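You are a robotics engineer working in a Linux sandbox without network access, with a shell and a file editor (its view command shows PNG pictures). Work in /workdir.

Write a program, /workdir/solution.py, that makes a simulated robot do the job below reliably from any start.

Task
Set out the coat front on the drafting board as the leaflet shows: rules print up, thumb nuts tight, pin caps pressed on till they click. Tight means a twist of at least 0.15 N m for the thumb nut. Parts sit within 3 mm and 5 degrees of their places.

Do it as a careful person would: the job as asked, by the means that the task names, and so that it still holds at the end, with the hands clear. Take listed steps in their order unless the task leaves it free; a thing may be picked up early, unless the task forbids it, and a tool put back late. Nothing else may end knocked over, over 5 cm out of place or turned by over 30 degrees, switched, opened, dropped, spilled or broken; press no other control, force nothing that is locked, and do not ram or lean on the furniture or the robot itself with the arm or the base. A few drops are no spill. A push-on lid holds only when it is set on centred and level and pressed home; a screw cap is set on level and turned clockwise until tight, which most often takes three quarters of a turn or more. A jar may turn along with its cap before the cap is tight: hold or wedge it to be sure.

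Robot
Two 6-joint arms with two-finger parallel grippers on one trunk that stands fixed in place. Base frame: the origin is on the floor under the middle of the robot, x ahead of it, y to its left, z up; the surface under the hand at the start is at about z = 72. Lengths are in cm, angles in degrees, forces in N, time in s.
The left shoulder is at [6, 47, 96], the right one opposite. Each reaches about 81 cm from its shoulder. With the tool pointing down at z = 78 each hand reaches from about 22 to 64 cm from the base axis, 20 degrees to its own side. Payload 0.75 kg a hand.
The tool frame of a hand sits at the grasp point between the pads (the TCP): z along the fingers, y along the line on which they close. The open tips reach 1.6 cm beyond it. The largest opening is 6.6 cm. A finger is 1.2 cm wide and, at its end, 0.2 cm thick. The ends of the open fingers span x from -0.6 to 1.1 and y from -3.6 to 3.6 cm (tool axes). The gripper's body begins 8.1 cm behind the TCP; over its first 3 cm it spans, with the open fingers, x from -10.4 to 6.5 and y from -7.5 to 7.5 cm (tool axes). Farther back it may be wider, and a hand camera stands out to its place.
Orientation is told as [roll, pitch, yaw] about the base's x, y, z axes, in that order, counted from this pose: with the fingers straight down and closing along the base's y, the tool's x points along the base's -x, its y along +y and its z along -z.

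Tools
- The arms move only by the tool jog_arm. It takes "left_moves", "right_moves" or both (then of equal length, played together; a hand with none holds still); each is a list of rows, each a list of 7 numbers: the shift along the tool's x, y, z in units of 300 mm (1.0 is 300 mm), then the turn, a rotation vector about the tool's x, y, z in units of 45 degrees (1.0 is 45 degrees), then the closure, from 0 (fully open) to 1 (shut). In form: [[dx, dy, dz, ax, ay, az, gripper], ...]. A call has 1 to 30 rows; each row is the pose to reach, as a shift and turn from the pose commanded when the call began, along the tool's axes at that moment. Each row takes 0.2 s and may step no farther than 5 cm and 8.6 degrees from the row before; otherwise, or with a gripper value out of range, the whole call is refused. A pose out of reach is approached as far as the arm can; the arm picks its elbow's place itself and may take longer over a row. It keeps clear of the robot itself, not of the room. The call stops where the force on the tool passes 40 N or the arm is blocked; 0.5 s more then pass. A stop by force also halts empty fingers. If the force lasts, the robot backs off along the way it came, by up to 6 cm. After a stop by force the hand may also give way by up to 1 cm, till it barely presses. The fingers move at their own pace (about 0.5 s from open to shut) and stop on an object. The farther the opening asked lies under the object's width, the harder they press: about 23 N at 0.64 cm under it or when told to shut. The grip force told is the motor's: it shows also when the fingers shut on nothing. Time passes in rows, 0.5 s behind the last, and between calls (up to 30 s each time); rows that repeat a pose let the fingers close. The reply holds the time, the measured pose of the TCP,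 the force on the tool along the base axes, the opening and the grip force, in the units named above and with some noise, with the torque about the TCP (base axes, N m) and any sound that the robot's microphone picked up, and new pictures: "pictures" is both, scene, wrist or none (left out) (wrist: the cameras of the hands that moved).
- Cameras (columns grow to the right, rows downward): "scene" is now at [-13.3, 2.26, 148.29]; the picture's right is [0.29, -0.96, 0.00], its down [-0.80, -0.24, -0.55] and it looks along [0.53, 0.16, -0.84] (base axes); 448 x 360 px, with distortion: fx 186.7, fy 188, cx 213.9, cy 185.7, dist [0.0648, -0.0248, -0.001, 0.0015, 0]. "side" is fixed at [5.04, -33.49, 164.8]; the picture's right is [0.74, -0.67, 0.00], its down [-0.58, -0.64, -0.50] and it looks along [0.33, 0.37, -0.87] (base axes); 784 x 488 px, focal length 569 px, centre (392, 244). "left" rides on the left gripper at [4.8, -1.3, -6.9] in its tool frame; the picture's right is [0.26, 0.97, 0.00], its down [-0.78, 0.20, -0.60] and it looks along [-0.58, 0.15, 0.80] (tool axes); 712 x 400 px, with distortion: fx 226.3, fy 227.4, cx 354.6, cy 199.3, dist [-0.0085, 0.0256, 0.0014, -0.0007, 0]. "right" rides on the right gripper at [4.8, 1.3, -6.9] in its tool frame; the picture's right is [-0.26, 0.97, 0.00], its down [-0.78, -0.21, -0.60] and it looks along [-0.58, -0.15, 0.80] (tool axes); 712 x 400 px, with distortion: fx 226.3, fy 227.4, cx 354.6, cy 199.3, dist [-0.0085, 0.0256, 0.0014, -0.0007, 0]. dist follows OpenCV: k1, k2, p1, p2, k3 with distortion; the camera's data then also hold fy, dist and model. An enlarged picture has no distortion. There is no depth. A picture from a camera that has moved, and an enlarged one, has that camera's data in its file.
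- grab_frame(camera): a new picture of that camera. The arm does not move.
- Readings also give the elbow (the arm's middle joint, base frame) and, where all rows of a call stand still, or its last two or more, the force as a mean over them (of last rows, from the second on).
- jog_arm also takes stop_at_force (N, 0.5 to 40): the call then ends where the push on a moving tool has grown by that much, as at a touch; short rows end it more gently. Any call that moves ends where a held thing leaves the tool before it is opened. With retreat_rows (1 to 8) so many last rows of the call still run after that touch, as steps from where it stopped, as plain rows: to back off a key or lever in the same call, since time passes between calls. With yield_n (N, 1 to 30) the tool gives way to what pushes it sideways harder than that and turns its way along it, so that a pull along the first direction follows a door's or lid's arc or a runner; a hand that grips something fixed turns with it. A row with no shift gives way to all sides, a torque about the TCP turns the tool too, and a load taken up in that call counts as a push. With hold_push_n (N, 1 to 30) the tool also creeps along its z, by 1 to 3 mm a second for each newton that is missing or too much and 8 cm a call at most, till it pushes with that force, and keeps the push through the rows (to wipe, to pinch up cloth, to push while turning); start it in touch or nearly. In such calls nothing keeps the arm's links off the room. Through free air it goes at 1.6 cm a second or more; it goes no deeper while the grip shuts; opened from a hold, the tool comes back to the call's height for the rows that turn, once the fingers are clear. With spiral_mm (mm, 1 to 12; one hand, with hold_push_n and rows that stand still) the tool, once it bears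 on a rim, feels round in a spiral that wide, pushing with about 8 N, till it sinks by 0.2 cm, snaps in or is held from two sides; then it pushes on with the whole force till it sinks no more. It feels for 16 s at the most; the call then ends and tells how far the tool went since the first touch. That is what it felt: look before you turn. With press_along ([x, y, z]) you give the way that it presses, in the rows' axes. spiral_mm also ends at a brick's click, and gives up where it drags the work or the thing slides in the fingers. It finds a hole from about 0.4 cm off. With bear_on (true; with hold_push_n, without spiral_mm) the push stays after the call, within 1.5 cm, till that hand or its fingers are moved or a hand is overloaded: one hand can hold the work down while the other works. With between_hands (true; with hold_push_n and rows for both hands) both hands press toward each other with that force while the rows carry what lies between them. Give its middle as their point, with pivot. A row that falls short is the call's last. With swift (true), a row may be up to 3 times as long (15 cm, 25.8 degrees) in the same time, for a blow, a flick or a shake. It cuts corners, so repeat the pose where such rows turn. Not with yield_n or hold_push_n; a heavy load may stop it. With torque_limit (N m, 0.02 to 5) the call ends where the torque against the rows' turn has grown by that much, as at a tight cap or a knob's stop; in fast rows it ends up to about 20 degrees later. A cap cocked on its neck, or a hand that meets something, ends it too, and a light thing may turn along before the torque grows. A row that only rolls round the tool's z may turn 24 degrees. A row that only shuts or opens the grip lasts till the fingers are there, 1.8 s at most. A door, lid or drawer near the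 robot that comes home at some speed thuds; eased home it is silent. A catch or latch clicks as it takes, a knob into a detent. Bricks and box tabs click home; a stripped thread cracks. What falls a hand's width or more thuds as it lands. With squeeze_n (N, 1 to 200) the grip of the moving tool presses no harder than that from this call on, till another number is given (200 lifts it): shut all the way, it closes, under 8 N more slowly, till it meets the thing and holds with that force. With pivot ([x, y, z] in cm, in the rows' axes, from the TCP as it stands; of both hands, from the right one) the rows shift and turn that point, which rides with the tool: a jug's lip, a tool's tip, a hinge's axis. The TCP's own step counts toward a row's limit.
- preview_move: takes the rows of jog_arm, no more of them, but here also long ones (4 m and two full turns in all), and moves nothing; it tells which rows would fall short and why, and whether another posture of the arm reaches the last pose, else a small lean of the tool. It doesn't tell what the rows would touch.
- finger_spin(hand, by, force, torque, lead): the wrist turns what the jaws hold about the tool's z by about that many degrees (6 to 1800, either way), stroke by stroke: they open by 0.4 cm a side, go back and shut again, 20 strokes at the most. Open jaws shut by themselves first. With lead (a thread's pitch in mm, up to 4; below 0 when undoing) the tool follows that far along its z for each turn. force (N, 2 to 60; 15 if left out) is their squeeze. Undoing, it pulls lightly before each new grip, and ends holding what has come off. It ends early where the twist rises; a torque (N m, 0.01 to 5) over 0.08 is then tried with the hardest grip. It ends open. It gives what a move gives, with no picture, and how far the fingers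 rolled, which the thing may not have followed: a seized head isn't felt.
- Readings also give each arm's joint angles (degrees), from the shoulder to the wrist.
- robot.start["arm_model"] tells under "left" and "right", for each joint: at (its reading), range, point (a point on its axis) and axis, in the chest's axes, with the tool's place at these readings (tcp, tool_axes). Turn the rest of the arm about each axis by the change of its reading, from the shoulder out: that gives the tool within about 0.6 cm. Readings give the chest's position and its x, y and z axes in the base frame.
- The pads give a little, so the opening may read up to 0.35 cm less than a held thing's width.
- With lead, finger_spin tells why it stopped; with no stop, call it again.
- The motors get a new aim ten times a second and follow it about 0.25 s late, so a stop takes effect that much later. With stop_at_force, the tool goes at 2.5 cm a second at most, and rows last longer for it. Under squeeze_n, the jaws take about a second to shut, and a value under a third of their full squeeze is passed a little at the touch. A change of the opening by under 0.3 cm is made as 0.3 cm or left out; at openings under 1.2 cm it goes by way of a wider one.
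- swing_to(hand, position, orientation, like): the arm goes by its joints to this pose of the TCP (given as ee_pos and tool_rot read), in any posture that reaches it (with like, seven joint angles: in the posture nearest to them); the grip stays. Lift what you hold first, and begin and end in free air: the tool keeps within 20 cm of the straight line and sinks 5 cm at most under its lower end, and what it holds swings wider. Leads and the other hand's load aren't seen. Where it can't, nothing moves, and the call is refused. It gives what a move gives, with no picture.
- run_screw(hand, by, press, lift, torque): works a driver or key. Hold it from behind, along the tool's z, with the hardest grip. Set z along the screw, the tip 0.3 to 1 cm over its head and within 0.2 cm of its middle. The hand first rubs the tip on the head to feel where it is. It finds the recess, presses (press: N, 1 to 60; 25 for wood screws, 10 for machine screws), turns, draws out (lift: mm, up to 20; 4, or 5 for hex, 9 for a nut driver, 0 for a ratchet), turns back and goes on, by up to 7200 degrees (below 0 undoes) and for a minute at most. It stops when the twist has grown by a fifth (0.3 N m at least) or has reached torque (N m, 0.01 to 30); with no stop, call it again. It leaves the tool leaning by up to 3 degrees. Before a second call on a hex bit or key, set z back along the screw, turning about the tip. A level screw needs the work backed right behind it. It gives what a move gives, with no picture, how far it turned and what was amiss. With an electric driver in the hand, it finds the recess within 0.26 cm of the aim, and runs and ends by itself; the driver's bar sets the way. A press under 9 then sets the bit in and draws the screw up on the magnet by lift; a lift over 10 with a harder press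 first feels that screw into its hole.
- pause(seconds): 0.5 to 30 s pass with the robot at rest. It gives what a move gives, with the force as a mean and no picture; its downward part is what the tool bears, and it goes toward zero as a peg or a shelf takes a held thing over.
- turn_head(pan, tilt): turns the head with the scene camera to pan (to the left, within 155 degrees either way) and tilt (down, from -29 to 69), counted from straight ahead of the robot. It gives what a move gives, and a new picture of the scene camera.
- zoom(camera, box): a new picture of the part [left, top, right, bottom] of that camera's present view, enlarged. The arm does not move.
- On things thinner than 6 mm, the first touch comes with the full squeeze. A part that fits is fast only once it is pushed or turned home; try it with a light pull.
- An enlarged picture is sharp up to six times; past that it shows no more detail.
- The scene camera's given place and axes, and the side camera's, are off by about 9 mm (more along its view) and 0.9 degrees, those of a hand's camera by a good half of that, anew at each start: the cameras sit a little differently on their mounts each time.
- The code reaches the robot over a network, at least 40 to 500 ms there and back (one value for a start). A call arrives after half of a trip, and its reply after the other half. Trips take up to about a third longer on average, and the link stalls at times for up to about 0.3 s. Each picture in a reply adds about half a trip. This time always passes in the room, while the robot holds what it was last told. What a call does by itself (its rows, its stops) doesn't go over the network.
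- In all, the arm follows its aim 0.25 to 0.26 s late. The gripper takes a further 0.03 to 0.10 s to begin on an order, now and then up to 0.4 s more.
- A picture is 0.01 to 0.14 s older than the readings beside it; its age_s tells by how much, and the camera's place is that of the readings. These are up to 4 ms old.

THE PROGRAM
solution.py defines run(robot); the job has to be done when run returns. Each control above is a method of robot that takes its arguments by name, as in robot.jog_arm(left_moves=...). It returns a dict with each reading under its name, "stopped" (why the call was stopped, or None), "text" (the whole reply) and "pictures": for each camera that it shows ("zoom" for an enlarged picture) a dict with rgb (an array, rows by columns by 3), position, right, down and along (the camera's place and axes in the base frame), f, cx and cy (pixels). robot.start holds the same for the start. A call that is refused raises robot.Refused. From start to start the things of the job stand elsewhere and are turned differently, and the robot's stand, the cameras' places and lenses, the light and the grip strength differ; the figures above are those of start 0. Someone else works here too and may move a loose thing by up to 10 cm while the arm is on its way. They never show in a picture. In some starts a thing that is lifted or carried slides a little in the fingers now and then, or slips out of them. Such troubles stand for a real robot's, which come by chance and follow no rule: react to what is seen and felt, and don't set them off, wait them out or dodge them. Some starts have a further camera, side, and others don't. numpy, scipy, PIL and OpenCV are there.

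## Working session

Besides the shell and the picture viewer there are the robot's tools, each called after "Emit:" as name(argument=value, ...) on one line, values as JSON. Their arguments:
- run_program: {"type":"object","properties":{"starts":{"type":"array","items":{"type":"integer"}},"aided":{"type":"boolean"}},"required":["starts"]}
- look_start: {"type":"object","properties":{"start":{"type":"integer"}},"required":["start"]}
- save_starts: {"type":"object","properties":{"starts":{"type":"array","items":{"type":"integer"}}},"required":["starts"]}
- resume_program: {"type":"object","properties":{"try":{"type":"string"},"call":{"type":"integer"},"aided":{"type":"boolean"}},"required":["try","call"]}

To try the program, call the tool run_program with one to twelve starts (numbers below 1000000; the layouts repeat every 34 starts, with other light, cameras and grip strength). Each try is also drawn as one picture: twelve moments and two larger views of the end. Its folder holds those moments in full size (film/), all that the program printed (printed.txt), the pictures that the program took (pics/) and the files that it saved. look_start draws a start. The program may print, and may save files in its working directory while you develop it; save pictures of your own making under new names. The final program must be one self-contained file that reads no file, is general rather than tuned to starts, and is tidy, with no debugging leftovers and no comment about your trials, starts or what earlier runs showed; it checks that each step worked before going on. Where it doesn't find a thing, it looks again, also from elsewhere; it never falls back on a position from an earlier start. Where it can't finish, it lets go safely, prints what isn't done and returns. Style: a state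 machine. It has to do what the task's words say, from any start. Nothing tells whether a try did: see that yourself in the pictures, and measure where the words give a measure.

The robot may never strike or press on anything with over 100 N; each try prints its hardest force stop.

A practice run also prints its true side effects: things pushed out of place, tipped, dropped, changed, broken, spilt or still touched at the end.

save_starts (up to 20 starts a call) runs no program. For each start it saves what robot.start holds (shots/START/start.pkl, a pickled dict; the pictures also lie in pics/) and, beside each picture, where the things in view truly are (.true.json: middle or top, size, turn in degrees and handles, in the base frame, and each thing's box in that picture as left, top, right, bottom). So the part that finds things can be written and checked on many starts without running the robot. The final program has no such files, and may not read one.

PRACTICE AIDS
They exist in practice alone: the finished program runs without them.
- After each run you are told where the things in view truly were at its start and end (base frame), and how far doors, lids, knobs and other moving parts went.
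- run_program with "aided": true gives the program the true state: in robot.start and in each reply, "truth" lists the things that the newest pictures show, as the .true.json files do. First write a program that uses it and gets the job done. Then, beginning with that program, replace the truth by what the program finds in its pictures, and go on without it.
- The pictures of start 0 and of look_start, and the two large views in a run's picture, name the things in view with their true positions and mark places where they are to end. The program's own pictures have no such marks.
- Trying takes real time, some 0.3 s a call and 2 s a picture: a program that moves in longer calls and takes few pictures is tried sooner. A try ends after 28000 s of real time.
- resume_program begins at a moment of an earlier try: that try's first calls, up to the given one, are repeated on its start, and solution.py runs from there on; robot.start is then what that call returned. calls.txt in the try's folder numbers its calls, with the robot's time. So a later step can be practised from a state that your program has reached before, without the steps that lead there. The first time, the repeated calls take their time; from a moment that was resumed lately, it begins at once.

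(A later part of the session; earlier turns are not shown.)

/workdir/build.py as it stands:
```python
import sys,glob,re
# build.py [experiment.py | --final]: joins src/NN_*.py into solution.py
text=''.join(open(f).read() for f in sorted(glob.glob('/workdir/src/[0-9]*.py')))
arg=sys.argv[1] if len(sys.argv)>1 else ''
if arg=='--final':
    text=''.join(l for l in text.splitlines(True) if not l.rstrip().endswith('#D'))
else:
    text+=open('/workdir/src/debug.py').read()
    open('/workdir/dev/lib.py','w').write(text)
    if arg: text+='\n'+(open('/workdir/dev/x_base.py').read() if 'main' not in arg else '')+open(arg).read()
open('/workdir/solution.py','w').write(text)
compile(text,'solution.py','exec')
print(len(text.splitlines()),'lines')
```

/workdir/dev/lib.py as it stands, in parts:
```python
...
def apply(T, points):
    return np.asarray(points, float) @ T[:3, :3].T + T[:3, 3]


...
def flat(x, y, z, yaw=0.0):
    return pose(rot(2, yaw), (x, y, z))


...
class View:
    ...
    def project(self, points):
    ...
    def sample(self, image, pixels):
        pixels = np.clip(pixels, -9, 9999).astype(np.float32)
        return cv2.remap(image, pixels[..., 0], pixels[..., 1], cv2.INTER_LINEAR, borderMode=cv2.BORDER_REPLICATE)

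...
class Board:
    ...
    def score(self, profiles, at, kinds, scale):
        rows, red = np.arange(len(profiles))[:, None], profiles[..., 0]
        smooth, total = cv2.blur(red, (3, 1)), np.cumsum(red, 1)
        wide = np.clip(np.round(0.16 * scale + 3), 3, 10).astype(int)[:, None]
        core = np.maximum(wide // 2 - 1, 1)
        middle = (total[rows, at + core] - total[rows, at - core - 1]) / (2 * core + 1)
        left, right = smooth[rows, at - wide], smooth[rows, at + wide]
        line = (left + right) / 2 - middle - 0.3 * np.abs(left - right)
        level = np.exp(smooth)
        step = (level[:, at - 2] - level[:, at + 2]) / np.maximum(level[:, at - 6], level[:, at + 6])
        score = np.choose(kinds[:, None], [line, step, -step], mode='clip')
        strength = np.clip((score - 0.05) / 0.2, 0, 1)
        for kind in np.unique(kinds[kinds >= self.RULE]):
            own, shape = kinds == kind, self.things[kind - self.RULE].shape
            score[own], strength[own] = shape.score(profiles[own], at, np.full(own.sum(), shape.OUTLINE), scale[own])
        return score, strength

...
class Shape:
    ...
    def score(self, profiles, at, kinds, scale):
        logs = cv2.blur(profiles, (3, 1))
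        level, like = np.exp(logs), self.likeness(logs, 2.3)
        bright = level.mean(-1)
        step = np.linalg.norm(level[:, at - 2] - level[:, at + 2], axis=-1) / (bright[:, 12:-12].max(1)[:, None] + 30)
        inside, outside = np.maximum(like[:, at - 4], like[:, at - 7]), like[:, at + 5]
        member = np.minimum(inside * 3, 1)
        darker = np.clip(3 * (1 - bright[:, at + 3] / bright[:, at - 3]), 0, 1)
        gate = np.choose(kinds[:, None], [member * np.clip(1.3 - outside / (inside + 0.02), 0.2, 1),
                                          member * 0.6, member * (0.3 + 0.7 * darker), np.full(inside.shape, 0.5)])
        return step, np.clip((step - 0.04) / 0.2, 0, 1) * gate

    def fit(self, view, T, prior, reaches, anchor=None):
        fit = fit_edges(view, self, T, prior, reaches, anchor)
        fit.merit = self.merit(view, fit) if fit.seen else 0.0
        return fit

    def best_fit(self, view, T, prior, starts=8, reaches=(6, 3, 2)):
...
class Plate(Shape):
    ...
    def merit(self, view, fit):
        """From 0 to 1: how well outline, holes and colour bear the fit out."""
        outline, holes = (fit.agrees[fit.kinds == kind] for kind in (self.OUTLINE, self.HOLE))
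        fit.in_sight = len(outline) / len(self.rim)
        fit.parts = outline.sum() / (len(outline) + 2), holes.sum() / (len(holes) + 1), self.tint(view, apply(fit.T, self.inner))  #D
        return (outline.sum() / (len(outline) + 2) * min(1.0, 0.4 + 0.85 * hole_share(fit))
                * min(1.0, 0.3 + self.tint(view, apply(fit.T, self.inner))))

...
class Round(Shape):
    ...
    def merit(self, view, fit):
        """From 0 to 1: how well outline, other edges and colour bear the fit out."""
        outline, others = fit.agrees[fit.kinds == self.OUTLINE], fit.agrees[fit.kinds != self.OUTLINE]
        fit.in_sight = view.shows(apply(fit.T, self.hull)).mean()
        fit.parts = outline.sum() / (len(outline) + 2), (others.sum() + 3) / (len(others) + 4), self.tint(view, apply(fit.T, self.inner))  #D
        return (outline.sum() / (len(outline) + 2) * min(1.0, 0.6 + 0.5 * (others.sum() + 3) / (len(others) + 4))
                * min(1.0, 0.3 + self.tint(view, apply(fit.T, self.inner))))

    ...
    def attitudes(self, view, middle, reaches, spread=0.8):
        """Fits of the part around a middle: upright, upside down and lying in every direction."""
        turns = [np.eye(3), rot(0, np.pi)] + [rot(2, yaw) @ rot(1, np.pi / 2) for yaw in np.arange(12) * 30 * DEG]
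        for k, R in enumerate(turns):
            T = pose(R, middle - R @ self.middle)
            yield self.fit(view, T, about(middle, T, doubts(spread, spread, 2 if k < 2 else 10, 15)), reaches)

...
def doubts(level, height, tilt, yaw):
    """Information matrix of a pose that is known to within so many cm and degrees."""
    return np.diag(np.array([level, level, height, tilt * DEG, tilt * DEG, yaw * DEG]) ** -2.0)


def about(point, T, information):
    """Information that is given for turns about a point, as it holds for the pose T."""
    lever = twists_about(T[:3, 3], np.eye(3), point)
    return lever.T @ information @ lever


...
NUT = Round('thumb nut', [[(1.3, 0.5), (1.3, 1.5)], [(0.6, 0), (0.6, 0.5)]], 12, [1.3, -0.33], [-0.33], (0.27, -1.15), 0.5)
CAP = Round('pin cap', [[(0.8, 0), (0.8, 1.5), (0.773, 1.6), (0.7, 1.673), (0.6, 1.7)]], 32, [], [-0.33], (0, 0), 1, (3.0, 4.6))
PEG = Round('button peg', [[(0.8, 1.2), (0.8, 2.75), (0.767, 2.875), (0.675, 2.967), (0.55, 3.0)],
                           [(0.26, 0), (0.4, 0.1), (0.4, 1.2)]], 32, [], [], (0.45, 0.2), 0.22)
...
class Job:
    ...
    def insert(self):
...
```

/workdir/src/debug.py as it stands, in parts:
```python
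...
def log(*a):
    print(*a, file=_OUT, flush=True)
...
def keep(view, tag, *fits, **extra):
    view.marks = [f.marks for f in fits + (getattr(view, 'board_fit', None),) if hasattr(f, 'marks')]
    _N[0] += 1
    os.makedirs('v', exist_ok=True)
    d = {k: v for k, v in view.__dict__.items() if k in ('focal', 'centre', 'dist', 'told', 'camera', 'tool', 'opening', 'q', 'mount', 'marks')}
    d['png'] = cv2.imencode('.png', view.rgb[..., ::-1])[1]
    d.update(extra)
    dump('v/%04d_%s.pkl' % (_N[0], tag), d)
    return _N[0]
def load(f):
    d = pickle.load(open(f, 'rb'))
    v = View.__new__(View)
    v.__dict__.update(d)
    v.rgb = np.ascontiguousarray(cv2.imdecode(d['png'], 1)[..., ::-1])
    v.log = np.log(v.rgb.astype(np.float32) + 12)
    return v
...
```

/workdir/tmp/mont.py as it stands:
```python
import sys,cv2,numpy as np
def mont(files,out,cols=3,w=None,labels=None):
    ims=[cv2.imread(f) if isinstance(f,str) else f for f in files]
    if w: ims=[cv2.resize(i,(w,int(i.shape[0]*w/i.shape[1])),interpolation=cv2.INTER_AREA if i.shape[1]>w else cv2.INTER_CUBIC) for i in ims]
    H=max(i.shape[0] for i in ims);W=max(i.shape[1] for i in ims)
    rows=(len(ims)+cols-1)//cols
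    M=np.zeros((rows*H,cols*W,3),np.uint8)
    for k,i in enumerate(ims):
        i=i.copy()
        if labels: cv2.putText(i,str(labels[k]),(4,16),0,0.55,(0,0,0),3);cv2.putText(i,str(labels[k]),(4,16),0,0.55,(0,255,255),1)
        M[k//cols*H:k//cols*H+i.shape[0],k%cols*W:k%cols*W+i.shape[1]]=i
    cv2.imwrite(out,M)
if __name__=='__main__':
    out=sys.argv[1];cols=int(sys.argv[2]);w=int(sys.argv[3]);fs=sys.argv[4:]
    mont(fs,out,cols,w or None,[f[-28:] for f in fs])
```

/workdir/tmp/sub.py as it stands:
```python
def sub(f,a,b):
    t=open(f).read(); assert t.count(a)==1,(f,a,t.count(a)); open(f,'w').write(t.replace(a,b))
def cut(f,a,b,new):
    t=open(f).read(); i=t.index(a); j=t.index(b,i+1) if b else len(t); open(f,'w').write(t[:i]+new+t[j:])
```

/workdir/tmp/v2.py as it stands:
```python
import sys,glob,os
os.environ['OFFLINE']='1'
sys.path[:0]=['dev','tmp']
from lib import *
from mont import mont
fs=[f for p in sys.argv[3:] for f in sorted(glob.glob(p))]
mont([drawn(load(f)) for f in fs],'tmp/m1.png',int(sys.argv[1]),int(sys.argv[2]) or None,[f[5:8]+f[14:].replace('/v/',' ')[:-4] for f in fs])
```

```bash
cd /workdir; for r in $(ls -d runs/* | tail -2); do echo $r; grep -v "^    z\|^ \[\| x \[" $r/out.txt | cut -c1-170 | head -90; done
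```

```text
runs/028_start0
== PREPARE call 0 t 0.0
board 553 550 [43.46 10.93 73.12] 84.84431446814332
== checkpoint call 41 t 160.8 SEARCH 0 long rule
1 search [43.46 35.93 74.  ] ['long rule', 'top rule', 'chest rule', 'waist rule', 'pocket rule', 'lapel rule', 'armhole template', 'thumb nut', 'pin cap', 'button peg']
  scan top rule 0.98 1.00 [44.83 35.45 73.75]
  scan pocket rule 0.33 0.96 [56.07 18.17 72.6 ]
  scan lapel rule 0.95 0.98 [44.98 40.63 73.71]
2 thumb nut examine 0.29 -> 0.11 [46.37 27.94 74.58] lean 101
  scan thumb nut 0.11 1.00 [46.5  27.84 74.65]
3 search [43.46 47.93 74.  ] ['long rule', 'chest rule', 'waist rule', 'pocket rule', 'armhole template', 'thumb nut', 'pin cap', 'button peg']
  scan long rule 0.99 1.00 [45.43 51.02 73.75]
  scan long rule 0.99 0.89 [45.22 45.8  73.73]
  scan pocket rule 0.63 1.00 [47.47 29.28 74.33]
  scan pocket rule 0.33 1.00 [42.31 27.75 72.66]
4 thumb nut examine 0.29 -> 0.06 [36.3  28.88 73.44] lean 1
  scan thumb nut 0.06 1.00 [36.29 28.65 73.29]
5 search [ 43.46 -14.07  74.  ] ['chest rule', 'waist rule', 'pocket rule', 'armhole template', 'thumb nut', 'pin cap', 'button peg']
  scan chest rule 0.98 1.00 [ 52.15 -16.6   73.63]
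  scan waist rule 0.96 0.83 [ 52.25 -11.46  73.31]
6 thumb nut examine 0.59 -> 0.87 [ 40.8  -11.97  73.39] lean 0
  scan thumb nut 0.87 1.00 [ 40.63 -12.12  73.83]
7 thumb nut examine 0.60 -> 0.15 [49.86  4.5  73.54] lean 88
  scan thumb nut 0.15 1.00 [49.83  4.86 73.16]
8 pin cap examine 0.56 -> 0.34 [ 35.89 -16.3   73.5 ] lean 0
  scan pin cap 0.34 1.00 [ 35.93 -16.31  73.63]
9 button peg examine 0.68 -> 0.84 [ 28.58 -18.24  73.95] lean 1
  scan button peg 0.84 1.00 [ 28.61 -18.23  73.99]
10 button peg examine 0.43 -> 0.25 [ 36.04 -16.33  74.08] lean 0
  scan button peg 0.25 1.00 [ 35.94 -16.31  73.63]
11 search [ 43.46 -26.07  74.  ] ['pocket rule', 'armhole template', 'thumb nut', 'pin cap', 'button peg']
  scan pocket rule 0.31 0.89 [ 43.86 -21.57  73.86]
  scan armhole template 0.98 1.00 [ 52.54 -28.72  73.71]
12 thumb nut examine 0.93 -> 0.96 [ 40.62 -18.07  73.71] lean 0
  scan thumb nut 0.96 1.00 [ 40.65 -18.11  73.81]
13 thumb nut examine 0.52 -> 0.23 [ 51.74 -21.65  73.46] lean 92
  scan thumb nut 0.23 1.00 [ 51.68 -21.44  73.36]
14 thumb nut examine 0.43 -> 0.20 [ 47.22 -21.52  73.04] lean 99
  scan thumb nut 0.20 1.00 [ 47.28 -21.59  73.15]
15 thumb nut examine 0.48 -> 0.24 [ 45.21 -21.53  73.1 ] lean 101
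  scan thumb nut 0.24 1.00 [ 45.3  -21.62  73.65]
16 thumb nut examine 0.41 -> 0.16 [52.43 -7.07 73.72] lean 1
  scan thumb nut 0.16 1.00 [52.44 -6.98 73.84]
17 pin cap examine 0.89 -> 0.77 [ 35.82 -11.19  73.22] lean 1
  scan pin cap 0.77 1.00 [ 35.92 -11.45  73.56]
18 pin cap examine 0.92 -> 0.74 [ 35.88 -16.14  73.37] lean 0
  scan pin cap 0.74 0.75 [ 35.92 -16.28  73.58]
19 search [ 43.46 -38.07  74.  ] ['pocket rule', 'thumb nut', 'pin cap', 'button peg']
  scan pocket rule 0.97 0.92 [ 52.26 -21.16  73.46]
20 thumb nut examine 0.91 -> 0.93 [ 40.66 -24.27  74.01] lean 0
  scan thumb nut 0.93 1.00 [ 40.66 -24.12  73.86]
21 thumb nut examine 0.97 -> 0.95 [ 42.04 -29.28  73.78] lean 0
  scan thumb nut 0.95 1.00 [ 42.07 -29.29  73.82]
22 pin cap examine 0.79 -> 0.69 [ 35.84 -20.72  73.21] lean 0
  scan pin cap 0.69 1.00 [ 35.94 -21.06  73.61]
23 pin cap examine 0.93 -> 0.80 [ 35.88 -25.69  73.36] lean 1
  scan pin cap 0.80 1.00 [ 35.93 -25.81  73.53]
24 pin cap examine 0.51 -> 0.34 [ 61.2  -37.4   74.64] lean 93
  scan pin cap 0.34 1.00 [ 61.08 -37.34  74.71]
25 pin cap examine 0.55 -> 0.23 [ 57.95 -37.42  74.25] lean 4
  scan pin cap 0.23 1.00 [ 57.94 -37.34  74.19]
26 pin cap examine 0.55 -> 0.35 [ 62.69 -37.22  73.65] lean 95
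  scan pin cap 0.35 1.00 [ 62.85 -37.15  73.42]
27 pin cap examine 0.51 -> 0.24 [ 58.15 -37.4   74.38] lean 84
  scan pin cap 0.24 1.00 [ 58.   -37.51  74.23]
28 pin cap examine 0.36 -> 0.15 [ 54.64 -38.74  73.61] lean 94
  scan pin cap 0.15 1.00 [ 54.91 -38.82  73.72]
29 pin cap examine 0.54 -> 0.20 [ 60.53 -37.05  73.39] lean 92
  scan pin cap 0.20 1.00 [ 60.54 -37.23  73.6 ]
30 pin cap examine 0.31 -> 0.00 [ 53.78 -38.95  73.86] lean 0
  scan pin cap 0.00 1.00 [ 53.69 -38.9   73.84]
31 search [43.46 58.93 74.  ] ['pin cap', 'button peg']
32 search [ 30.46 -31.07  74.  ] ['pin cap', 'button peg']
33 pin cap examine 0.83 -> 0.54 [ 36.04 -20.98  73.44] lean 0
  scan pin cap 0.54 1.00 [ 35.97 -21.08  73.61]
34 pin cap examine 0.79 -> 0.62 [ 36.05 -16.08  73.37] lean 1
  scan pin cap 0.62 1.00 [ 35.96 -16.28  73.62]
35 pin cap examine 0.93 -> 0.68 [ 36.07 -30.67  73.44] lean 1
  scan pin cap 0.68 1.00 [ 36.03 -30.68  73.53]
36 button peg examine 0.72 -> 0.85 [ 31.38 -32.32  74.33] lean 0
  scan button peg 0.85 1.00 [ 31.3  -32.3   74.82]
37 search [ 30.46 -19.07  74.  ] ['pin cap']
38 pin cap examine 0.84 -> 0.55 [ 35.94 -21.1   73.62] lean 1
  scan pin cap 0.55 1.00 [ 35.99 -21.11  73.53]
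39 pin cap examine 0.37 -> 0.23 [ 36.51 -31.25  73.46] lean 1
  scan pin cap 0.23 1.00 [ 36.21 -31.04  73.59]
40 pin cap examine 0.87 -> 0.52 [ 36.01 -16.26  73.44] lean 1
  scan pin cap 0.52 1.00 [ 35.96 -16.29  73.54]
41 search [ 43.46 -31.07  74.  ] ['pin cap']
42 pin cap examine 0.79 -> 0.79 [ 35.92 -16.24  73.52] lean 0
  scan pin cap 0.79 1.00 [ 35.95 -16.35  73.64]
runs/028_start7
== PREPARE call 0 t 0.0
board 553 548 [40.04 22.3  73.37] -90.57993513991227
1 right cal 5 402 385
== checkpoint call 41 t 163.6 SEARCH 0 long rule
2 search [40.04 47.3  74.  ] ['long rule', 'chest rule', 'top rule', 'pocket rule', 'waist rule', 'lapel rule', 'armhole template', 'thumb nut', 'pin cap', 'button peg']
  scan long rule 0.98 0.87 [42.22 55.33 73.62]
  scan top rule 0.98 1.00 [42.51 44.89 73.71]
  scan lapel rule 0.97 1.00 [42.26 50.06 73.54]
3 thumb nut examine 0.52 -> 0.26 [50.63 33.96 74.34] lean 91
  scan thumb nut 0.26 1.00 [50.74 33.99 74.19]
4 thumb nut examine 0.52 -> 0.34 [51.13 35.17 73.56] lean 87
  scan thumb nut 0.34 1.00 [51.04 35.12 73.6 ]
5 search [40.04 59.3  74.  ] ['long rule', 'chest rule', 'pocket rule', 'waist rule', 'armhole template', 'thumb nut', 'pin cap', 'button peg']
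  scan long rule 0.99 1.00 [42.07 60.45 73.71]
  scan pocket rule 0.59 1.00 [43.5  39.91 73.33]
6 search [40.04 -2.7  74.  ] ['chest rule', 'pocket rule', 'waist rule', 'armhole template', 'thumb nut', 'pin cap', 'button peg']
  scan chest rule 0.92 1.00 [50.46 -5.5  73.51]
  scan pocket rule 0.28 0.83 [43.66  6.29 73.89]
  scan pocket rule 0.28 0.83 [43.65  6.29 73.89]
  scan waist rule 0.98 1.00 [50.47 -0.41 73.55]
  scan armhole template 0.95 0.78 [ 50.91 -18.43  73.14]
7 thumb nut examine 0.85 -> 0.93 [ 38.88 -13.14  73.36] lean 0
  scan thumb nut 0.93 1.00 [ 38.87 -12.73  73.76]
8 thumb nut examine 0.89 -> 0.97 [ 39.49 -21.42  73.01] lean 0
  scan thumb nut 0.97 1.00 [ 39.45 -20.54  73.64]
9 thumb nut examine 0.36 -> 0.20 [44.91 -9.93 73.6 ] lean 95
  scan thumb nut 0.20 1.00 [ 44.98 -10.1   73.38]
10 thumb nut examine 0.47 -> 0.20 [ 39.68 -17.91  74.6 ] lean 78
  scan thumb nut 0.20 1.00 [ 39.51 -17.99  74.91]
11 pin cap examine 0.63 -> 0.46 [ 34.06 -20.12  73.01] lean 1
  scan pin cap 0.46 1.00 [ 34.14 -19.51  73.45]
12 pin cap examine 0.72 -> 0.60 [ 34.05 -15.25  72.95] lean 1
  scan pin cap 0.60 1.00 [ 34.15 -14.69  73.46]
13 pin cap examine 0.51 -> 0.32 [34.1  -5.23 73.2 ] lean 1
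  scan pin cap 0.32 1.00 [34.16 -5.03 73.46]
14 pin cap examine 0.63 -> 0.37 [ 34.1  -10.16  73.13] lean 2
  scan pin cap 0.37 0.80 [34.11 -9.87 73.43]
15 button peg examine 0.41 -> 0.17 [ 44.55 -13.31  75.26] lean 87
  scan button peg 0.17 1.00 [ 44.35 -12.8   75.74]
16 search [ 40.04 -14.7   74.  ] ['pocket rule', 'thumb nut', 'pin cap', 'button peg']
  scan pocket rule 0.29 0.91 [41.24 -9.97 73.01]
17 thumb nut examine 0.85 -> 0.96 [38.86 -1.   74.1 ] lean 0
  scan thumb nut 0.96 1.00 [38.87 -0.81 73.84]
18 thumb nut examine 0.93 -> 0.97 [38.04 -5.62 73.9 ] lean 0
  scan thumb nut 0.97 1.00 [38.08 -5.57 73.82]
19 thumb nut examine 0.46 -> 0.25 [ 43.59 -10.4   74.14] lean 90
  scan thumb nut 0.25 1.00 [ 43.43 -10.29  74.26]
20 thumb nut examine 0.45 -> 0.21 [50.55  5.48 73.61] lean 77
  scan thumb nut 0.21 1.00 [50.45  5.42 73.75]
21 thumb nut examine 0.31 -> 0.08 [32.6   5.29 73.7 ] lean 89
  scan thumb nut 0.08 1.00 [32.6   5.41 73.88]
22 pin cap examine 0.94 -> 0.84 [34.15 -0.01 73.45] lean 1
  scan pin cap 0.84 1.00 [34.18 -0.13 73.62]
23 pin cap examine 0.94 -> 0.73 [34.17 -4.9  73.55] lean 0
  scan pin cap 0.73 1.00 [34.18 -4.94 73.63]
24 pin cap examine 0.50 -> 0.30 [ 34.19 -19.32  73.87] lean 0
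  scan pin cap 0.30 1.00 [ 34.15 -19.33  73.66]
25 pin cap examine 0.54 -> 0.31 [ 34.18 -14.55  73.77] lean 0
  scan pin cap 0.31 1.00 [ 34.14 -14.51  73.67]
26 button peg examine 0.76 -> 0.80 [ 26.88 -18.8   74.48] lean 1
  scan button peg 0.80 1.00 [ 26.62 -18.79  74.03]
27 search [ 40.04 -26.7   74.  ] ['pocket rule', 'pin cap', 'button peg']
  scan pocket rule 0.97 0.87 [50.57 -9.77 73.32]
28 pin cap examine 0.89 -> 0.77 [34.12 -9.54 73.41] lean 1
  scan pin cap 0.77 1.00 [34.15 -9.69 73.59]
29 pin cap examine 0.58 -> 0.32 [ 57.22 -26.13  73.74] lean 85
  scan pin cap 0.32 1.00 [ 57.2  -26.29  73.61]
30 pin cap examine 0.47 -> 0.27 [ 57.9  -26.08  73.67] lean 12
  scan pin cap 0.27 1.00 [ 57.68 -26.11  73.8 ]
31 pin cap examine 0.91 -> 0.72 [ 34.14 -14.49  73.58] lean 0
  scan pin cap 0.72 1.00 [ 34.15 -14.54  73.63]
32 pin cap examine 0.46 -> 0.21 [ 58.76 -26.17  74.4 ] lean 1
  scan pin cap 0.21 1.00 [ 58.75 -26.17  74.4 ]
33 pin cap examine 0.39 -> 0.15 [ 53.28 -27.57  73.65] lean 85
  scan pin cap 0.15 1.00 [ 53.49 -27.67  73.76]
34 pin cap examine 0.31 -> 0.00 [ 52.13 -27.75  73.65] lean 0
  scan pin cap 0.00 1.00 [ 52.1  -27.7   73.53]
35 pin cap examine 0.37 -> 0.26 [ 55.92 -26.2   73.63] lean 86
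  scan pin cap 0.26 1.00 [ 55.92 -26.21  73.59]
36 search [40.04 70.3  74.  ] ['pin cap', 'button peg']
37 search [ 27.04 -19.7   74.  ] ['pin cap', 'button peg']
38 pin cap examine 0.94 -> 0.68 [ 34.17 -19.3   73.61] lean 0
  scan pin cap 0.68 1.00 [ 34.16 -19.3   73.62]
39 button peg examine 0.88 -> 0.94 [ 27.74 -22.58  74.15] lean 0
  scan button peg 0.94 1.00 [ 27.77 -22.59  74.02]
40 search [27.04 -7.7  74.  ] ['pin cap']
41 pin cap examine 0.82 -> 0.66 [ 34.17 -19.34  73.59] lean 0
  scan pin cap 0.66 1.00 [ 34.15 -19.32  73.61]
42 search [ 40.04 -19.7   74.  ] ['pin cap']
43 pin cap examine 0.34 -> 0.08 [ 50.13 -28.57  73.68] lean 0
```

```bash
cd /workdir && cat > lg <<'E'
#!/bin/bash
# lg RUN PATTERN [tail]
grep -E "$2" runs/$1/out.txt | cut -c1-175 | tail -n ${3:-60}
E
chmod +x lg; ./lg 028_start0 "INSERT .*off|CHECK .*\[|plan|locate|!!|down|shut" 70; echo; ./lg 028_start7 "INSERT .*off|CHECK .*\[|plan|locate|!!" 22
```

```text
98 long rule locate 0.98 1.00 [45.22 45.83 73.49] [ 0.06  0.04  0.08 -4.24  0.29 -0.02]
plan left final [49.98 10.84 74.  ] tilts [5, 5] hold [-1.34  0.    1.57] sweep 0 [1.34 0.53 0.81 0.  ]
  down [-0.61  0.15  0.06 -0.09  0.13 -0.09] [1.2 1.  3. ]
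  shut [-0.69  0.24 -0.13  0.01  0.13 -0.2 ] [-0.4  1.2  4.9] 1.9
  INSERT long rule 0 True off 0.29 height 2.06 of 1.80 [1.95 1.97 2.01 2.06]
  INSERT long rule 1 True off 0.11 height 0.64 of 1.80 [0.64 0.58 0.49 0.37]
CHECK long rule 0.92 [-0.02  0.17 -0.15 -0.21  0.18 -0.09 -0.54  0.21  0.02 -0.94  0.25  0.15]
106 long rule locate 0.96 1.00 [45.42 51.02 73.51] [ 0.11  0.02  0.14 -1.53  0.11  0.02]
plan left final [37.03 12.01 74.  ] tilts [0, 0] hold [-1.48  0.    1.55] sweep 0 [1.88 0.94 0.94 0.  ]
  down [-0.1  -0.76 -0.74  0.03  0.1  -0.23] [ 7.7  0.6 -5.5]
  shut [-0.8  -0.77 -1.24  0.03  0.1  -0.14] [ 6.6  1.4 -0.5] 1.9
  INSERT long rule 0 True off 0.08 height 0.28 of 1.80 [0.04 0.09 0.17 0.28]
CHECK long rule 0.93 [-0.03 -0.73  3.1   0.02 -0.74  2.58  0.1  -0.75  1.7   0.21 -0.77  0.61]
112 top rule locate 0.98 1.00 [44.8  35.46 73.55] [-0.14  0.07  0.41  0.68  0.04 -0.04]
plan left final [44.67 24.37 74.5 ] tilts [5, 5] hold [-2.59  0.    1.57] sweep 0 [1.07 0.18 0.9  0.  ]
  down [-0.59 -0.15 -0.23 -0.12 -0.14 -0.16] [ 1.  -1.2  3.9]
  shut [-0.58  0.24 -0.52 -0.02 -0.15  0.03] [ 3.2 -0.4  4.1] 1.9
  INSERT top rule 0 False off 0.08 height 0.23 of 1.30 [0.23 0.2  0.17]
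  INSERT top rule 1 False off 0.09 height 0.14 of 1.30 [0.14 0.09 0.03]
  INSERT top rule 2 False off 0.02 height 0.03 of 1.30 [ 0.03 -0.02 -0.08]
  INSERT top rule 3 False off 0.05 height 0.15 of 1.30 [0.15 0.14 0.13]
!! FAILED in INSERT top rule
124 top rule locate 0.98 1.00 [44.79 35.57 73.63] [-0.21  0.98  0.9  -0.73 -0.05  0.04]
plan left final [44.67 24.37 74.5 ] tilts [5, 5] hold [2.5  0.   1.57] sweep 0 [1.44 0.41 1.03 0.  ]
  down [-0.21 -0.36  0.74  0.03 -0.03 -0.17] [-6.5  1.9  3. ]
  shut [-0.01 -0.46  0.74  0.03 -0.03 -0.16] [-8.4  2.1  2.6] 1.9
  INSERT top rule 0 False off 0.06 height -0.04 of 1.30 [-0.09 -0.06 -0.04]
  INSERT top rule 1 False off 0.05 height 0.10 of 1.30 [0.1  0.08 0.05]
  INSERT top rule 2 False off 0.11 height 0.20 of 1.30 [0.2  0.17 0.13]
  INSERT top rule 3 False off 0.06 height 0.11 of 1.30 [0.09 0.1  0.11]
!! FAILED in INSERT top rule
136 top rule locate 0.98 1.00 [44.97 35.62 73.65] [ 1.12  1.66  0.95 -0.62 -0.08  0.08]
plan left final [44.67 24.37 74.5 ] tilts [0, 0] hold [2.72 0.   1.55] sweep 0 [1.52 1.38 0.14 0.  ]
  down [ 0.28 -0.1   0.14  0.1   0.06  0.06] [-8.1  3.5  2.7]
  shut [ 0.68 -0.2   0.14  0.1   0.06  0.16] [-8.1  3.1  3.8] 1.9
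  INSERT top rule 0 False off 0.04 height 0.03 of 1.30 [0.03 0.02 0.  ]
  INSERT top rule 1 False off 0.04 height 0.03 of 1.30 [0.03 0.02 0.  ]
  INSERT top rule 2 False off 0.05 height 0.02 of 1.30 [0.02 0.01 0.  ]
  INSERT top rule 3 True off 0.09 height -0.03 of 1.30 [-0.03 -0.06 -0.11]
CHECK top rule 0.98 [ 0.86 -0.47 -0.52  0.89 -0.15 -0.53  0.93  0.21 -0.56]
148 chest rule locate 0.94 1.00 [ 51.94 -16.63  73.55] [-1.92 -0.26  1.74 -6.88 -3.7  -1.77]
plan right transfer [41.14 -0.92 74.  ] tilts [8, 0] hold [-1.71  0.    1.55] sweep 0 [3.68 0.2  0.19 3.29]
  down [-0.28 -0.77 -0.81 -0.04  0.39  0.27] [-10.9  -8.7   3.6]
  shut [ 0.01 -0.88 -0.63 -0.14  0.3   0.17] [-9.6 -8.   3.1] 1.9
151 chest rule locate 0.97 0.97 [41.12 -0.86 73.99] [-0.23  0.63 -0.12 -0.33  0.7   0.1 ]
plan left final [43.65 13.02 74.5 ] tilts [0, 0] hold [1.71 0.   1.55] sweep 0 [0.3  0.2  0.09 0.  ]
  down [ 0.31 -0.72  1.15  0.19  0.07  0.2 ] [-10.2  13.8   3.3]
  shut [ 0.31 -1.02  1.15  0.1   0.05  0.19] [-5.4  7.9  3.9] 1.9
  INSERT chest rule 0 True off 0.07 height 1.87 of 1.30 [1.64 1.87]
  INSERT chest rule 1 True off 0.13 height 0.49 of 1.30 [0.06 0.49]
CHECK chest rule 0.87 [ 0.47 -0.75 -0.4   0.43 -1.34 -1.9 ]
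159 waist rule locate 0.98 1.00 [ 52.14 -11.62  73.57] [-1.05 -1.43  5.18 -1.77  3.16  1.33]
plan right final [42.82  3.86 74.5 ] tilts [20, 20] hold [-3.29  0.    1.76] sweep 0 [2.01 0.8  1.21 0.  ]
  down [ 2.49  1.04  3.31  0.28 -0.48  0.2 ] [4.2 4.4 4.3]
  shut [ 2.27  0.03  3.    0.1  -0.48  0.22] [3.7 4.  4.9] 1.9
  INSERT waist rule 0 True off 0.15 height 0.50 of 1.30 [0.4 0.5]
CHECK waist rule 0.95 [ 0.42  0.52 -1.37  0.41  0.45 -0.15]
165 pocket rule locate 0.98 1.00 [ 52.13 -21.51  73.51] [-1.28 -3.34  3.    5.08  1.28  1.74]
plan right final [42.34 -1.52 74.5 ] tilts [0, 0] hold [-1.71  0.    1.55] sweep 0 [0.26 0.1  0.17 0.  ]
  down [ 0.17  0.78  0.45 -0.11  0.05  0.3 ] [-11.2  -5.6   2.9]
  shut [ 0.77  0.67  0.44 -0.13 -0.03 -0.31] [-4.5 -2.9  3.1] 1.9
  INSERT pocket rule 0 True off 0.09 height -0.07 of 1.30 [-0.16 -0.07]
CHECK pocket rule 0.89 [ 0.97 -0.16  0.56  1.09  1.69 -2.31]
171 lapel rule locate 0.90 1.00 [44.93 40.79 73.69] [-0.44  1.54  2.28 12.43 -0.06  0.15]

CHECK long rule 0.96 [-0.34 -0.92 -0.14 -0.26 -0.92 -0.22 -0.11 -0.92 -0.37  0.08 -0.92 -0.56]
57 long rule locate 0.96 1.00 [42.12 60.49 73.54] [ 0.62  0.45  0.81 -4.35 -0.09  0.04]
plan left final [33.53 21.87 74.  ] tilts [7, 5] hold [-1.34  0.    1.57] sweep 0 [1.83 1.23 0.6  0.  ]
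  INSERT long rule 0 True off 0.10 height 0.24 of 1.80 [-0.03  0.03  0.13  0.24]
CHECK long rule 0.98 [-0.36  0.76 -0.53 -0.4   0.76 -0.52 -0.45  0.76 -0.51 -0.52  0.76 -0.5 ]
63 chest rule locate 0.82 1.00 [50.3  -5.27 73.53] [-1.48  2.09  2.69 -6.74  0.53 -1.78]
plan right transfer [37.42 10.31 74.  ] tilts [5, 5] hold [-5.92  0.    1.62] sweep 0 [4.64 0.56 0.75 3.33]
66 chest rule locate 0.95 1.00 [37.43 10.2  73.93] [ 0.15 -1.12 -0.73  0.02 -0.78 -0.05]
plan left final [40.01 20.2  74.5 ] tilts [0, 0] hold [2.72 0.   1.55] sweep 0 [0.41 0.28 0.13 0.  ]
  INSERT chest rule 0 True off 0.10 height -0.02 of 1.30 [-0.04 -0.02]
CHECK chest rule 0.81 [-0.52 -0.14 -0.57 -0.52 -1.18 -1.92]
72 top rule locate 0.98 1.00 [42.53 44.95 73.53] [ 0.35  0.65  0.7  -0.47  0.02 -0.18]
plan left final [39.9   8.81 74.5 ] tilts [0, 0] hold [-2.72  0.    1.55] sweep 0 [0.3  0.17 0.13 0.  ]
  INSERT top rule 0 True off 0.06 height 0.15 of 1.30 [-0.01  0.07  0.15]
CHECK top rule 0.98 [-0.76 -0.11 -0.59 -0.76  0.12 -0.46 -0.76  0.38 -0.32]
78 pocket rule locate 0.98 1.00 [ 50.33 -10.3   73.52] [-2.4  -4.99  4.43 -2.39  1.05  1.39]
plan right transfer [34.97 16.34 75.  ] tilts [22, 20] hold [-4.31  0.    1.76] sweep 0 [5.28 0.98 1.   3.3 ]
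81 pocket rule locate 0.98 1.00 [34.86 16.25 74.87] [-1.12 -0.94 -1.29  1.43  1.02  0.12]
plan left final [40.16 34.8  74.5 ] tilts [0, 0] hold [-1.71  0.    1.55] sweep 0 [0.3  0.19 0.12 0.  ]
  INSERT pocket rule 0 True off 0.07 height -0.07 of 1.30 [-0.21 -0.07]
CHECK pocket rule 0.98 [-0.11 -1.09 -1.53 -0.11 -0.71 -0.87]
87 waist rule locate 0.98 1.00 [50.46 -0.23 73.49] [ 0.02  1.65  1.89  6.1   0.94 -0.31]
```

```bash
cd /workdir && python3 tmp/v2.py 3 520 'runs/028_start0/v/000[689]*' 'runs/028_start0/v/001[78]*' 'runs/028_start0/v/003[35]*' 'runs/028_start7/v/001[34]*'
```

```text
(no output)
```

View /workdir/tmp/m1.png

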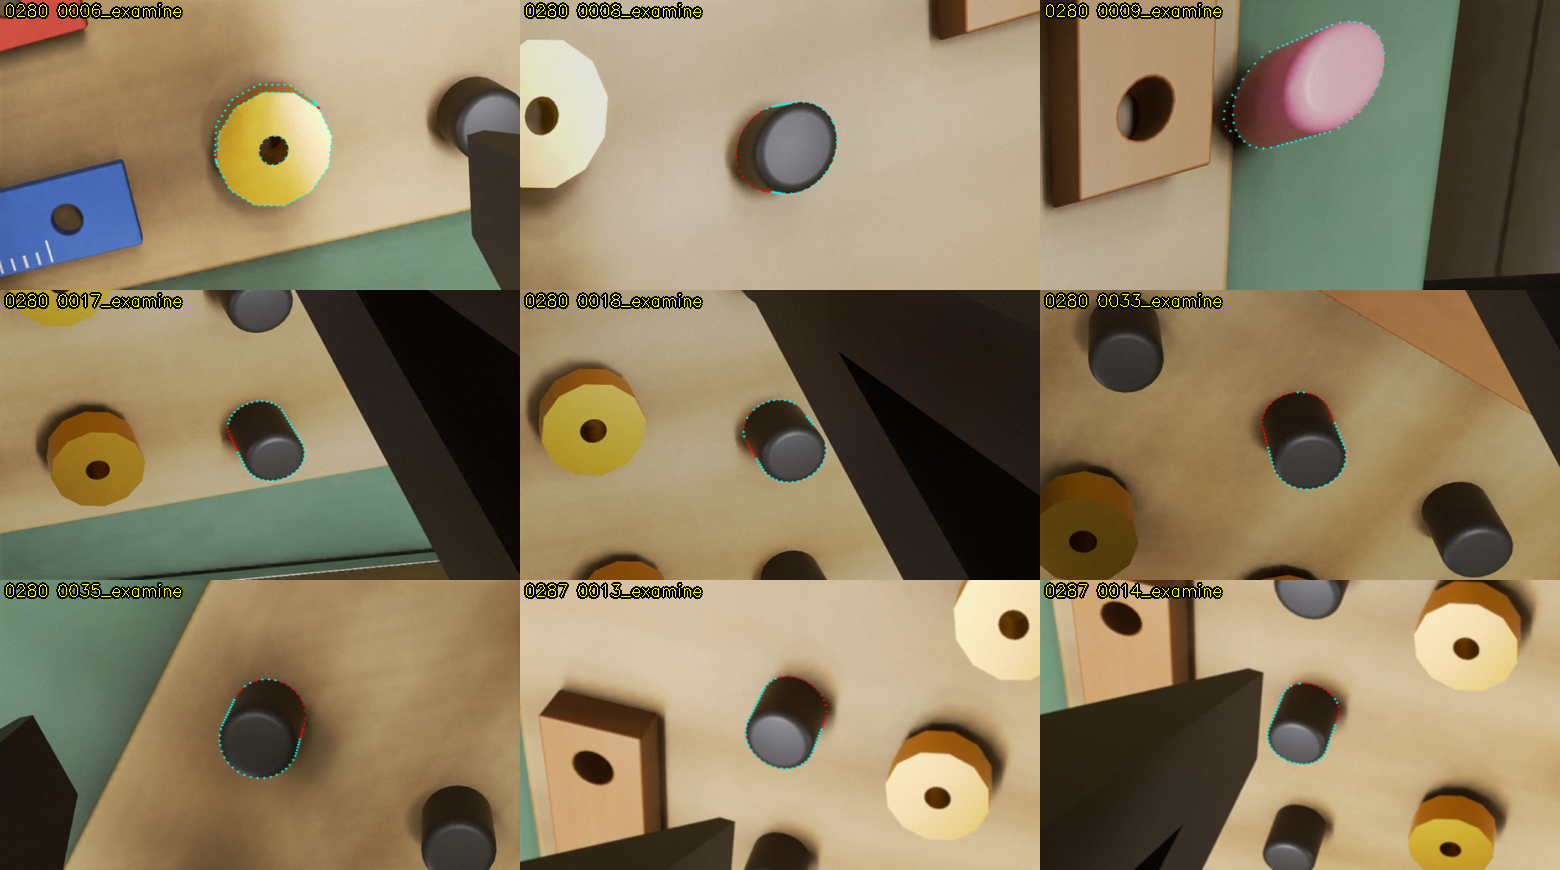

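```bash
cd /workdir && ./lg 028_start0 "top rule refit" 12; python3 tmp/v2.py 2 712 'runs/028_start0/v/011[45]*' 'runs/028_start0/v/012[67]*'
```

```text
135 top rule refit 0.40 0.44 [ 0.84  0.97 -3.31 -0.17 -4.61 -0.37]
137 top rule refit 0.96 1.00 [ 1.11 -1.16 -1.02  0.07  0.29 -0.05]
138 top rule refit 0.59 0.61 [ 0.9   0.47  0.17 -0.29  0.34 -0.01]
139 top rule refit 0.58 0.65 [ 0.15 -0.4   0.15 -0.17 -0.02 -0.03]
140 top rule refit 0.38 0.59 [-0.17  0.45 -0.92  0.03 -0.26 -0.16]
141 top rule refit 0.57 0.60 [-0.15 -0.44 -0.32 -0.39  0.23  0.09]
142 top rule refit 0.38 0.61 [-0.09  0.81 -0.65 -0.28 -0.21 -0.19]
143 top rule refit 0.63 0.62 [ 0.22  0.75 -0.2   0.01  0.42  0.08]
144 top rule refit 0.36 0.58 [-0.64 -0.11 -0.72 -0.01 -0.31 -0.24]
145 top rule refit 0.61 0.64 [-0.19 -0.24  0.19 -0.39  0.3   0.13]
146 top rule refit 0.42 0.59 [-0.48  0.49 -1.05 -0.19 -0.34 -0.3 ]
147 top rule refit 0.98 1.00 [ 0.9  -0.13 -0.54 -0.37  0.02 -0.3 ]
```

View /workdir/tmp/m1.png

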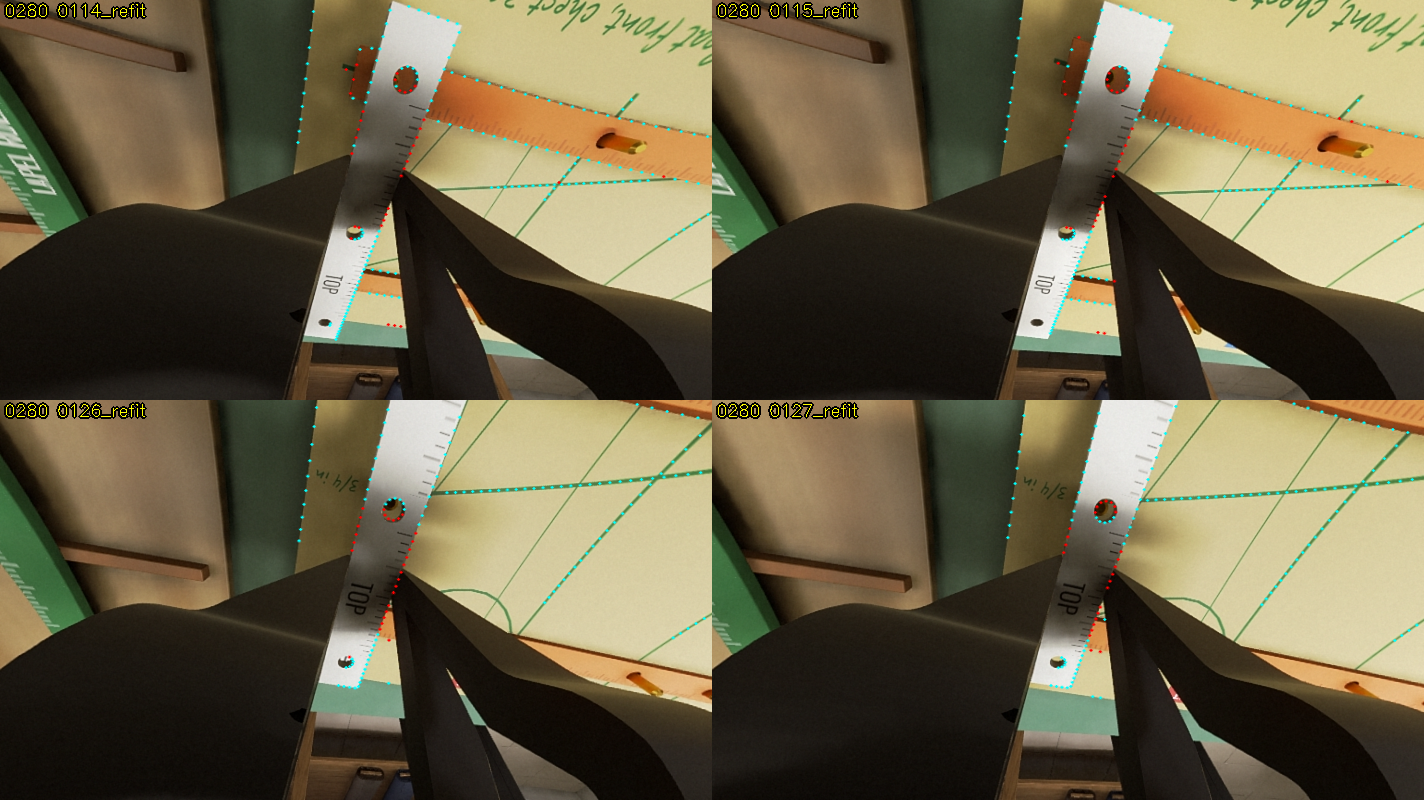

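```bash
cd /workdir && python3 - <<'E'
import sys; sys.path.insert(0,'tmp')
from sub import *
f='src/50_parts.py'
sub(f,"        member = np.minimum(inside * 3, 1)\n","        member = np.clip(inside * 3, 0.4, 1)\n")
sub(f,'''        return step, np.clip((step - 0.04) / 0.2, 0, 1) * gate''','''        contrast = step * (bright[:, 12:-12].max(1)[:, None] + 30) / (np.maximum(bright[:, at - 4], bright[:, at + 4]) + 20)
        return step, np.clip((contrast - 0.04) / 0.2, 0, 1) * gate''')
cut(f,"        step = np.linalg.norm(level","        inside, outside","        step = np.linalg.norm(level[:, at - 2] - level[:, at + 2], axis=-1)\n")
sub(f,"step * (bright[:, 12:-12].max(1)[:, None] + 30) / (np.maximum","step / (np.maximum")
sub('src/30_board.py',"shape.score(profiles[own]","shape.score(profiles[own]")
sub(f,'''        fit.merit = self.merit(view, fit) if fit.seen else 0.0
''','''        fit.merit = self.merit(view, fit) if fit.seen else 0.0
        fit.inputs = (self.name, T, prior, reaches, anchor, fit.T, fit.merit)  #D
''')
sub('src/debug.py',"    d.update(extra)\n","    d.update(extra); d['inputs'] = [f.inputs for f in fits if hasattr(f, 'inputs')]\n")
E
python3 build.py; cat > tmp/e1.py <<'E'
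import sys,glob,os,re
os.environ['OFFLINE']='1'
sys.path[:0]=['dev','tmp']
from lib import *
SH={s.name:s for s in (NUT,CAP,PEG)}
for r in ('028_start0','028_start7'):
    rows=[]
    for l in open(f'runs/{r}/out.txt'):
        m=re.match(r'(\d+) (.*) examine (\S+) -> (\S+) \[(.*)\]',l)
        if m and m[2] in sys.argv[1:]:
            v=load(glob.glob(f'runs/{r}/v/%04d_*'%int(m[1]))[0]); sh=SH[m[2]]; mid=np.array(m[5].split(),float)
            T=flat(*(mid-sh.middle)); f=max(sh.fit(v,T,about(mid,T,doubts(.3,.8,4,15)),(14,7,4,2)),*sh.attitudes(v,mid,(18,9,4,2),.5))
            if not f.seen: continue
            lv=v.sample(v.log,v.project(apply(f.T,sh.inner))[None])[0]
            rows.append((mid[0],'%s %s %.2f'%(m[1],m[4],f.merit),np.array(f.parts),mid[:2],'lev %.1f %.1f'%(lv.mean(),np.median(v.log.mean(-1))), (lv[:,::2]-lv[:,1:2]).mean(0)))
    for x in sorted(rows,key=lambda x:x[0])[:int(os.environ.get('N',99))][::int(os.environ.get('S',1))]: print(*x[1:])
E
S=2 python3 tmp/e1.py "pin cap" | head -50
```

```text
1835 lines
74 0.31 0.30 [0.33 0.75 0.64] [16.36  9.46] lev 3.5 3.7 [ 0.1 -0.1]
76 0.31 0.32 [0.37 0.75 0.59] [16.98 10.14] lev 3.4 3.7 [ 0.1  -0.11]
94 0.36 0.38 [0.39 0.75 0.77] [19.36 54.34] lev 4.2 4.2 [ 0.04 -0.1 ]
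95 0.35 0.37 [0.38 0.75 0.7 ] [20.66 55.64] lev 4.1 4.2 [ 0.06 -0.11]
77 0.31 0.29 [0.32 0.75 0.63] [20.89 25.18] lev 3.8 3.9 [ 0.09 -0.11]
71 0.04 0.08 [0.1  0.75 0.48] [21.53 28.68] lev 4.6 4.0 [0.05 0.01]
72 0.27 0.32 [0.33 0.75 0.69] [23.79 29.  ] lev 3.8 4.2 [ 0.08 -0.1 ]
61 0.22 0.13 [0.15 0.75 0.58] [24.13  6.91] lev 4.6 4.4 [ 0.09 -0.11]
75 0.52 0.46 [0.49 0.75 0.66] [24.63 29.3 ] lev 3.8 4.6 [ 0.08 -0.11]
22 0.69 0.72 [0.92 0.75 0.51] [ 35.84 -20.72] lev 4.1 5.0 [ 0.11 -0.12]
23 0.80 0.81 [0.88 0.75 0.64] [ 35.88 -25.69] lev 4.3 4.9 [ 0.08 -0.08]
42 0.79 0.80 [0.88 0.75 0.63] [ 35.92 -16.24] lev 4.2 5.1 [ 0.1 -0.1]
43 0.65 0.72 [0.8  0.75 0.63] [ 35.94 -21.1 ] lev 4.4 5.1 [ 0.06 -0.05]
33 0.54 0.55 [0.58 0.75 0.67] [ 36.04 -20.98] lev 4.1 4.8 [ 0.09 -0.11]
35 0.68 0.68 [0.7  0.75 0.71] [ 36.07 -30.67] lev 4.0 4.8 [ 0.07 -0.1 ]
58 0.29 0.31 [0.32 0.75 0.95] [ 50.71 -39.5 ] lev 4.2 4.2 [ 0.04 -0.02]
30 0.00 0.02 [0.02 0.75 0.97] [ 53.78 -38.95] lev 4.4 4.5 [-0.02 -0.02]
25 0.23 0.27 [0.28 0.75 0.98] [ 57.95 -37.42] lev 4.5 4.6 [ 0.03 -0.01]
50 0.15 0.16 [0.16 0.75 0.97] [ 58.93 -38.34] lev 4.3 4.6 [ 0.01 -0.  ]
51 0.26 0.26 [0.26 0.75 0.91] [ 59.94 -37.78] lev 4.0 4.5 [ 0.04 -0.05]
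53 0.14 0.20 [0.2  0.75 0.84] [ 60.86 -37.77] lev 4.2 4.7 [ 0.05 -0.07]
52 0.21 0.21 [0.21 0.75 0.73] [ 62.06 -35.57] lev 4.3 4.8 [ 0.03 -0.05]
80 0.27 0.26 [0.31 0.75 0.54] [68.24 21.6 ] lev 4.7 5.1 [-0.03 -0.09]
82 0.26 0.28 [0.33 0.75 0.56] [72.83 28.84] lev 4.5 4.5 [ 0.07 -0.15]
50 0.28 0.29 [0.33 0.75 0.6 ] [ 22.23 -27.2 ] lev 3.7 3.7 [ 0.07 -0.14]
11 0.46 0.46 [0.97 0.75 0.18] [ 34.06 -20.12] lev 4.0 5.0 [ 0.17 -0.23]
14 0.37 0.41 [0.74 0.75 0.28] [ 34.1  -10.16] lev 4.2 5.2 [ 0.14 -0.19]
31 0.72 0.74 [0.9  0.75 0.54] [ 34.14 -14.49] lev 4.5 5.1 [ 0.04 -0.05]
23 0.73 0.73 [0.85 0.75 0.58] [34.17 -4.9 ] lev 4.5 5.0 [ 0.03 -0.03]
41 0.66 0.69 [0.83 0.75 0.55] [ 34.17 -19.34] lev 4.4 5.2 [ 0.05 -0.07]
24 0.30 0.29 [0.78 0.75 0.08] [ 34.19 -19.32] lev 5.0 5.3 [-0.03  0.05]
43 0.08 0.11 [0.11 0.75 0.79] [ 50.13 -28.57] lev 4.3 4.6 [-0.07 -0.07]
33 0.15 0.13 [0.13 0.75 0.94] [ 53.28 -27.57] lev 4.6 4.7 [-0.04  0.02]
35 0.26 0.26 [0.26 0.75 0.73] [ 55.92 -26.2 ] lev 4.6 4.7 [-0.02  0.04]
30 0.27 0.30 [0.31 0.75 0.98] [ 57.9  -26.08] lev 4.6 4.8 [ 0.02 -0.02]
```

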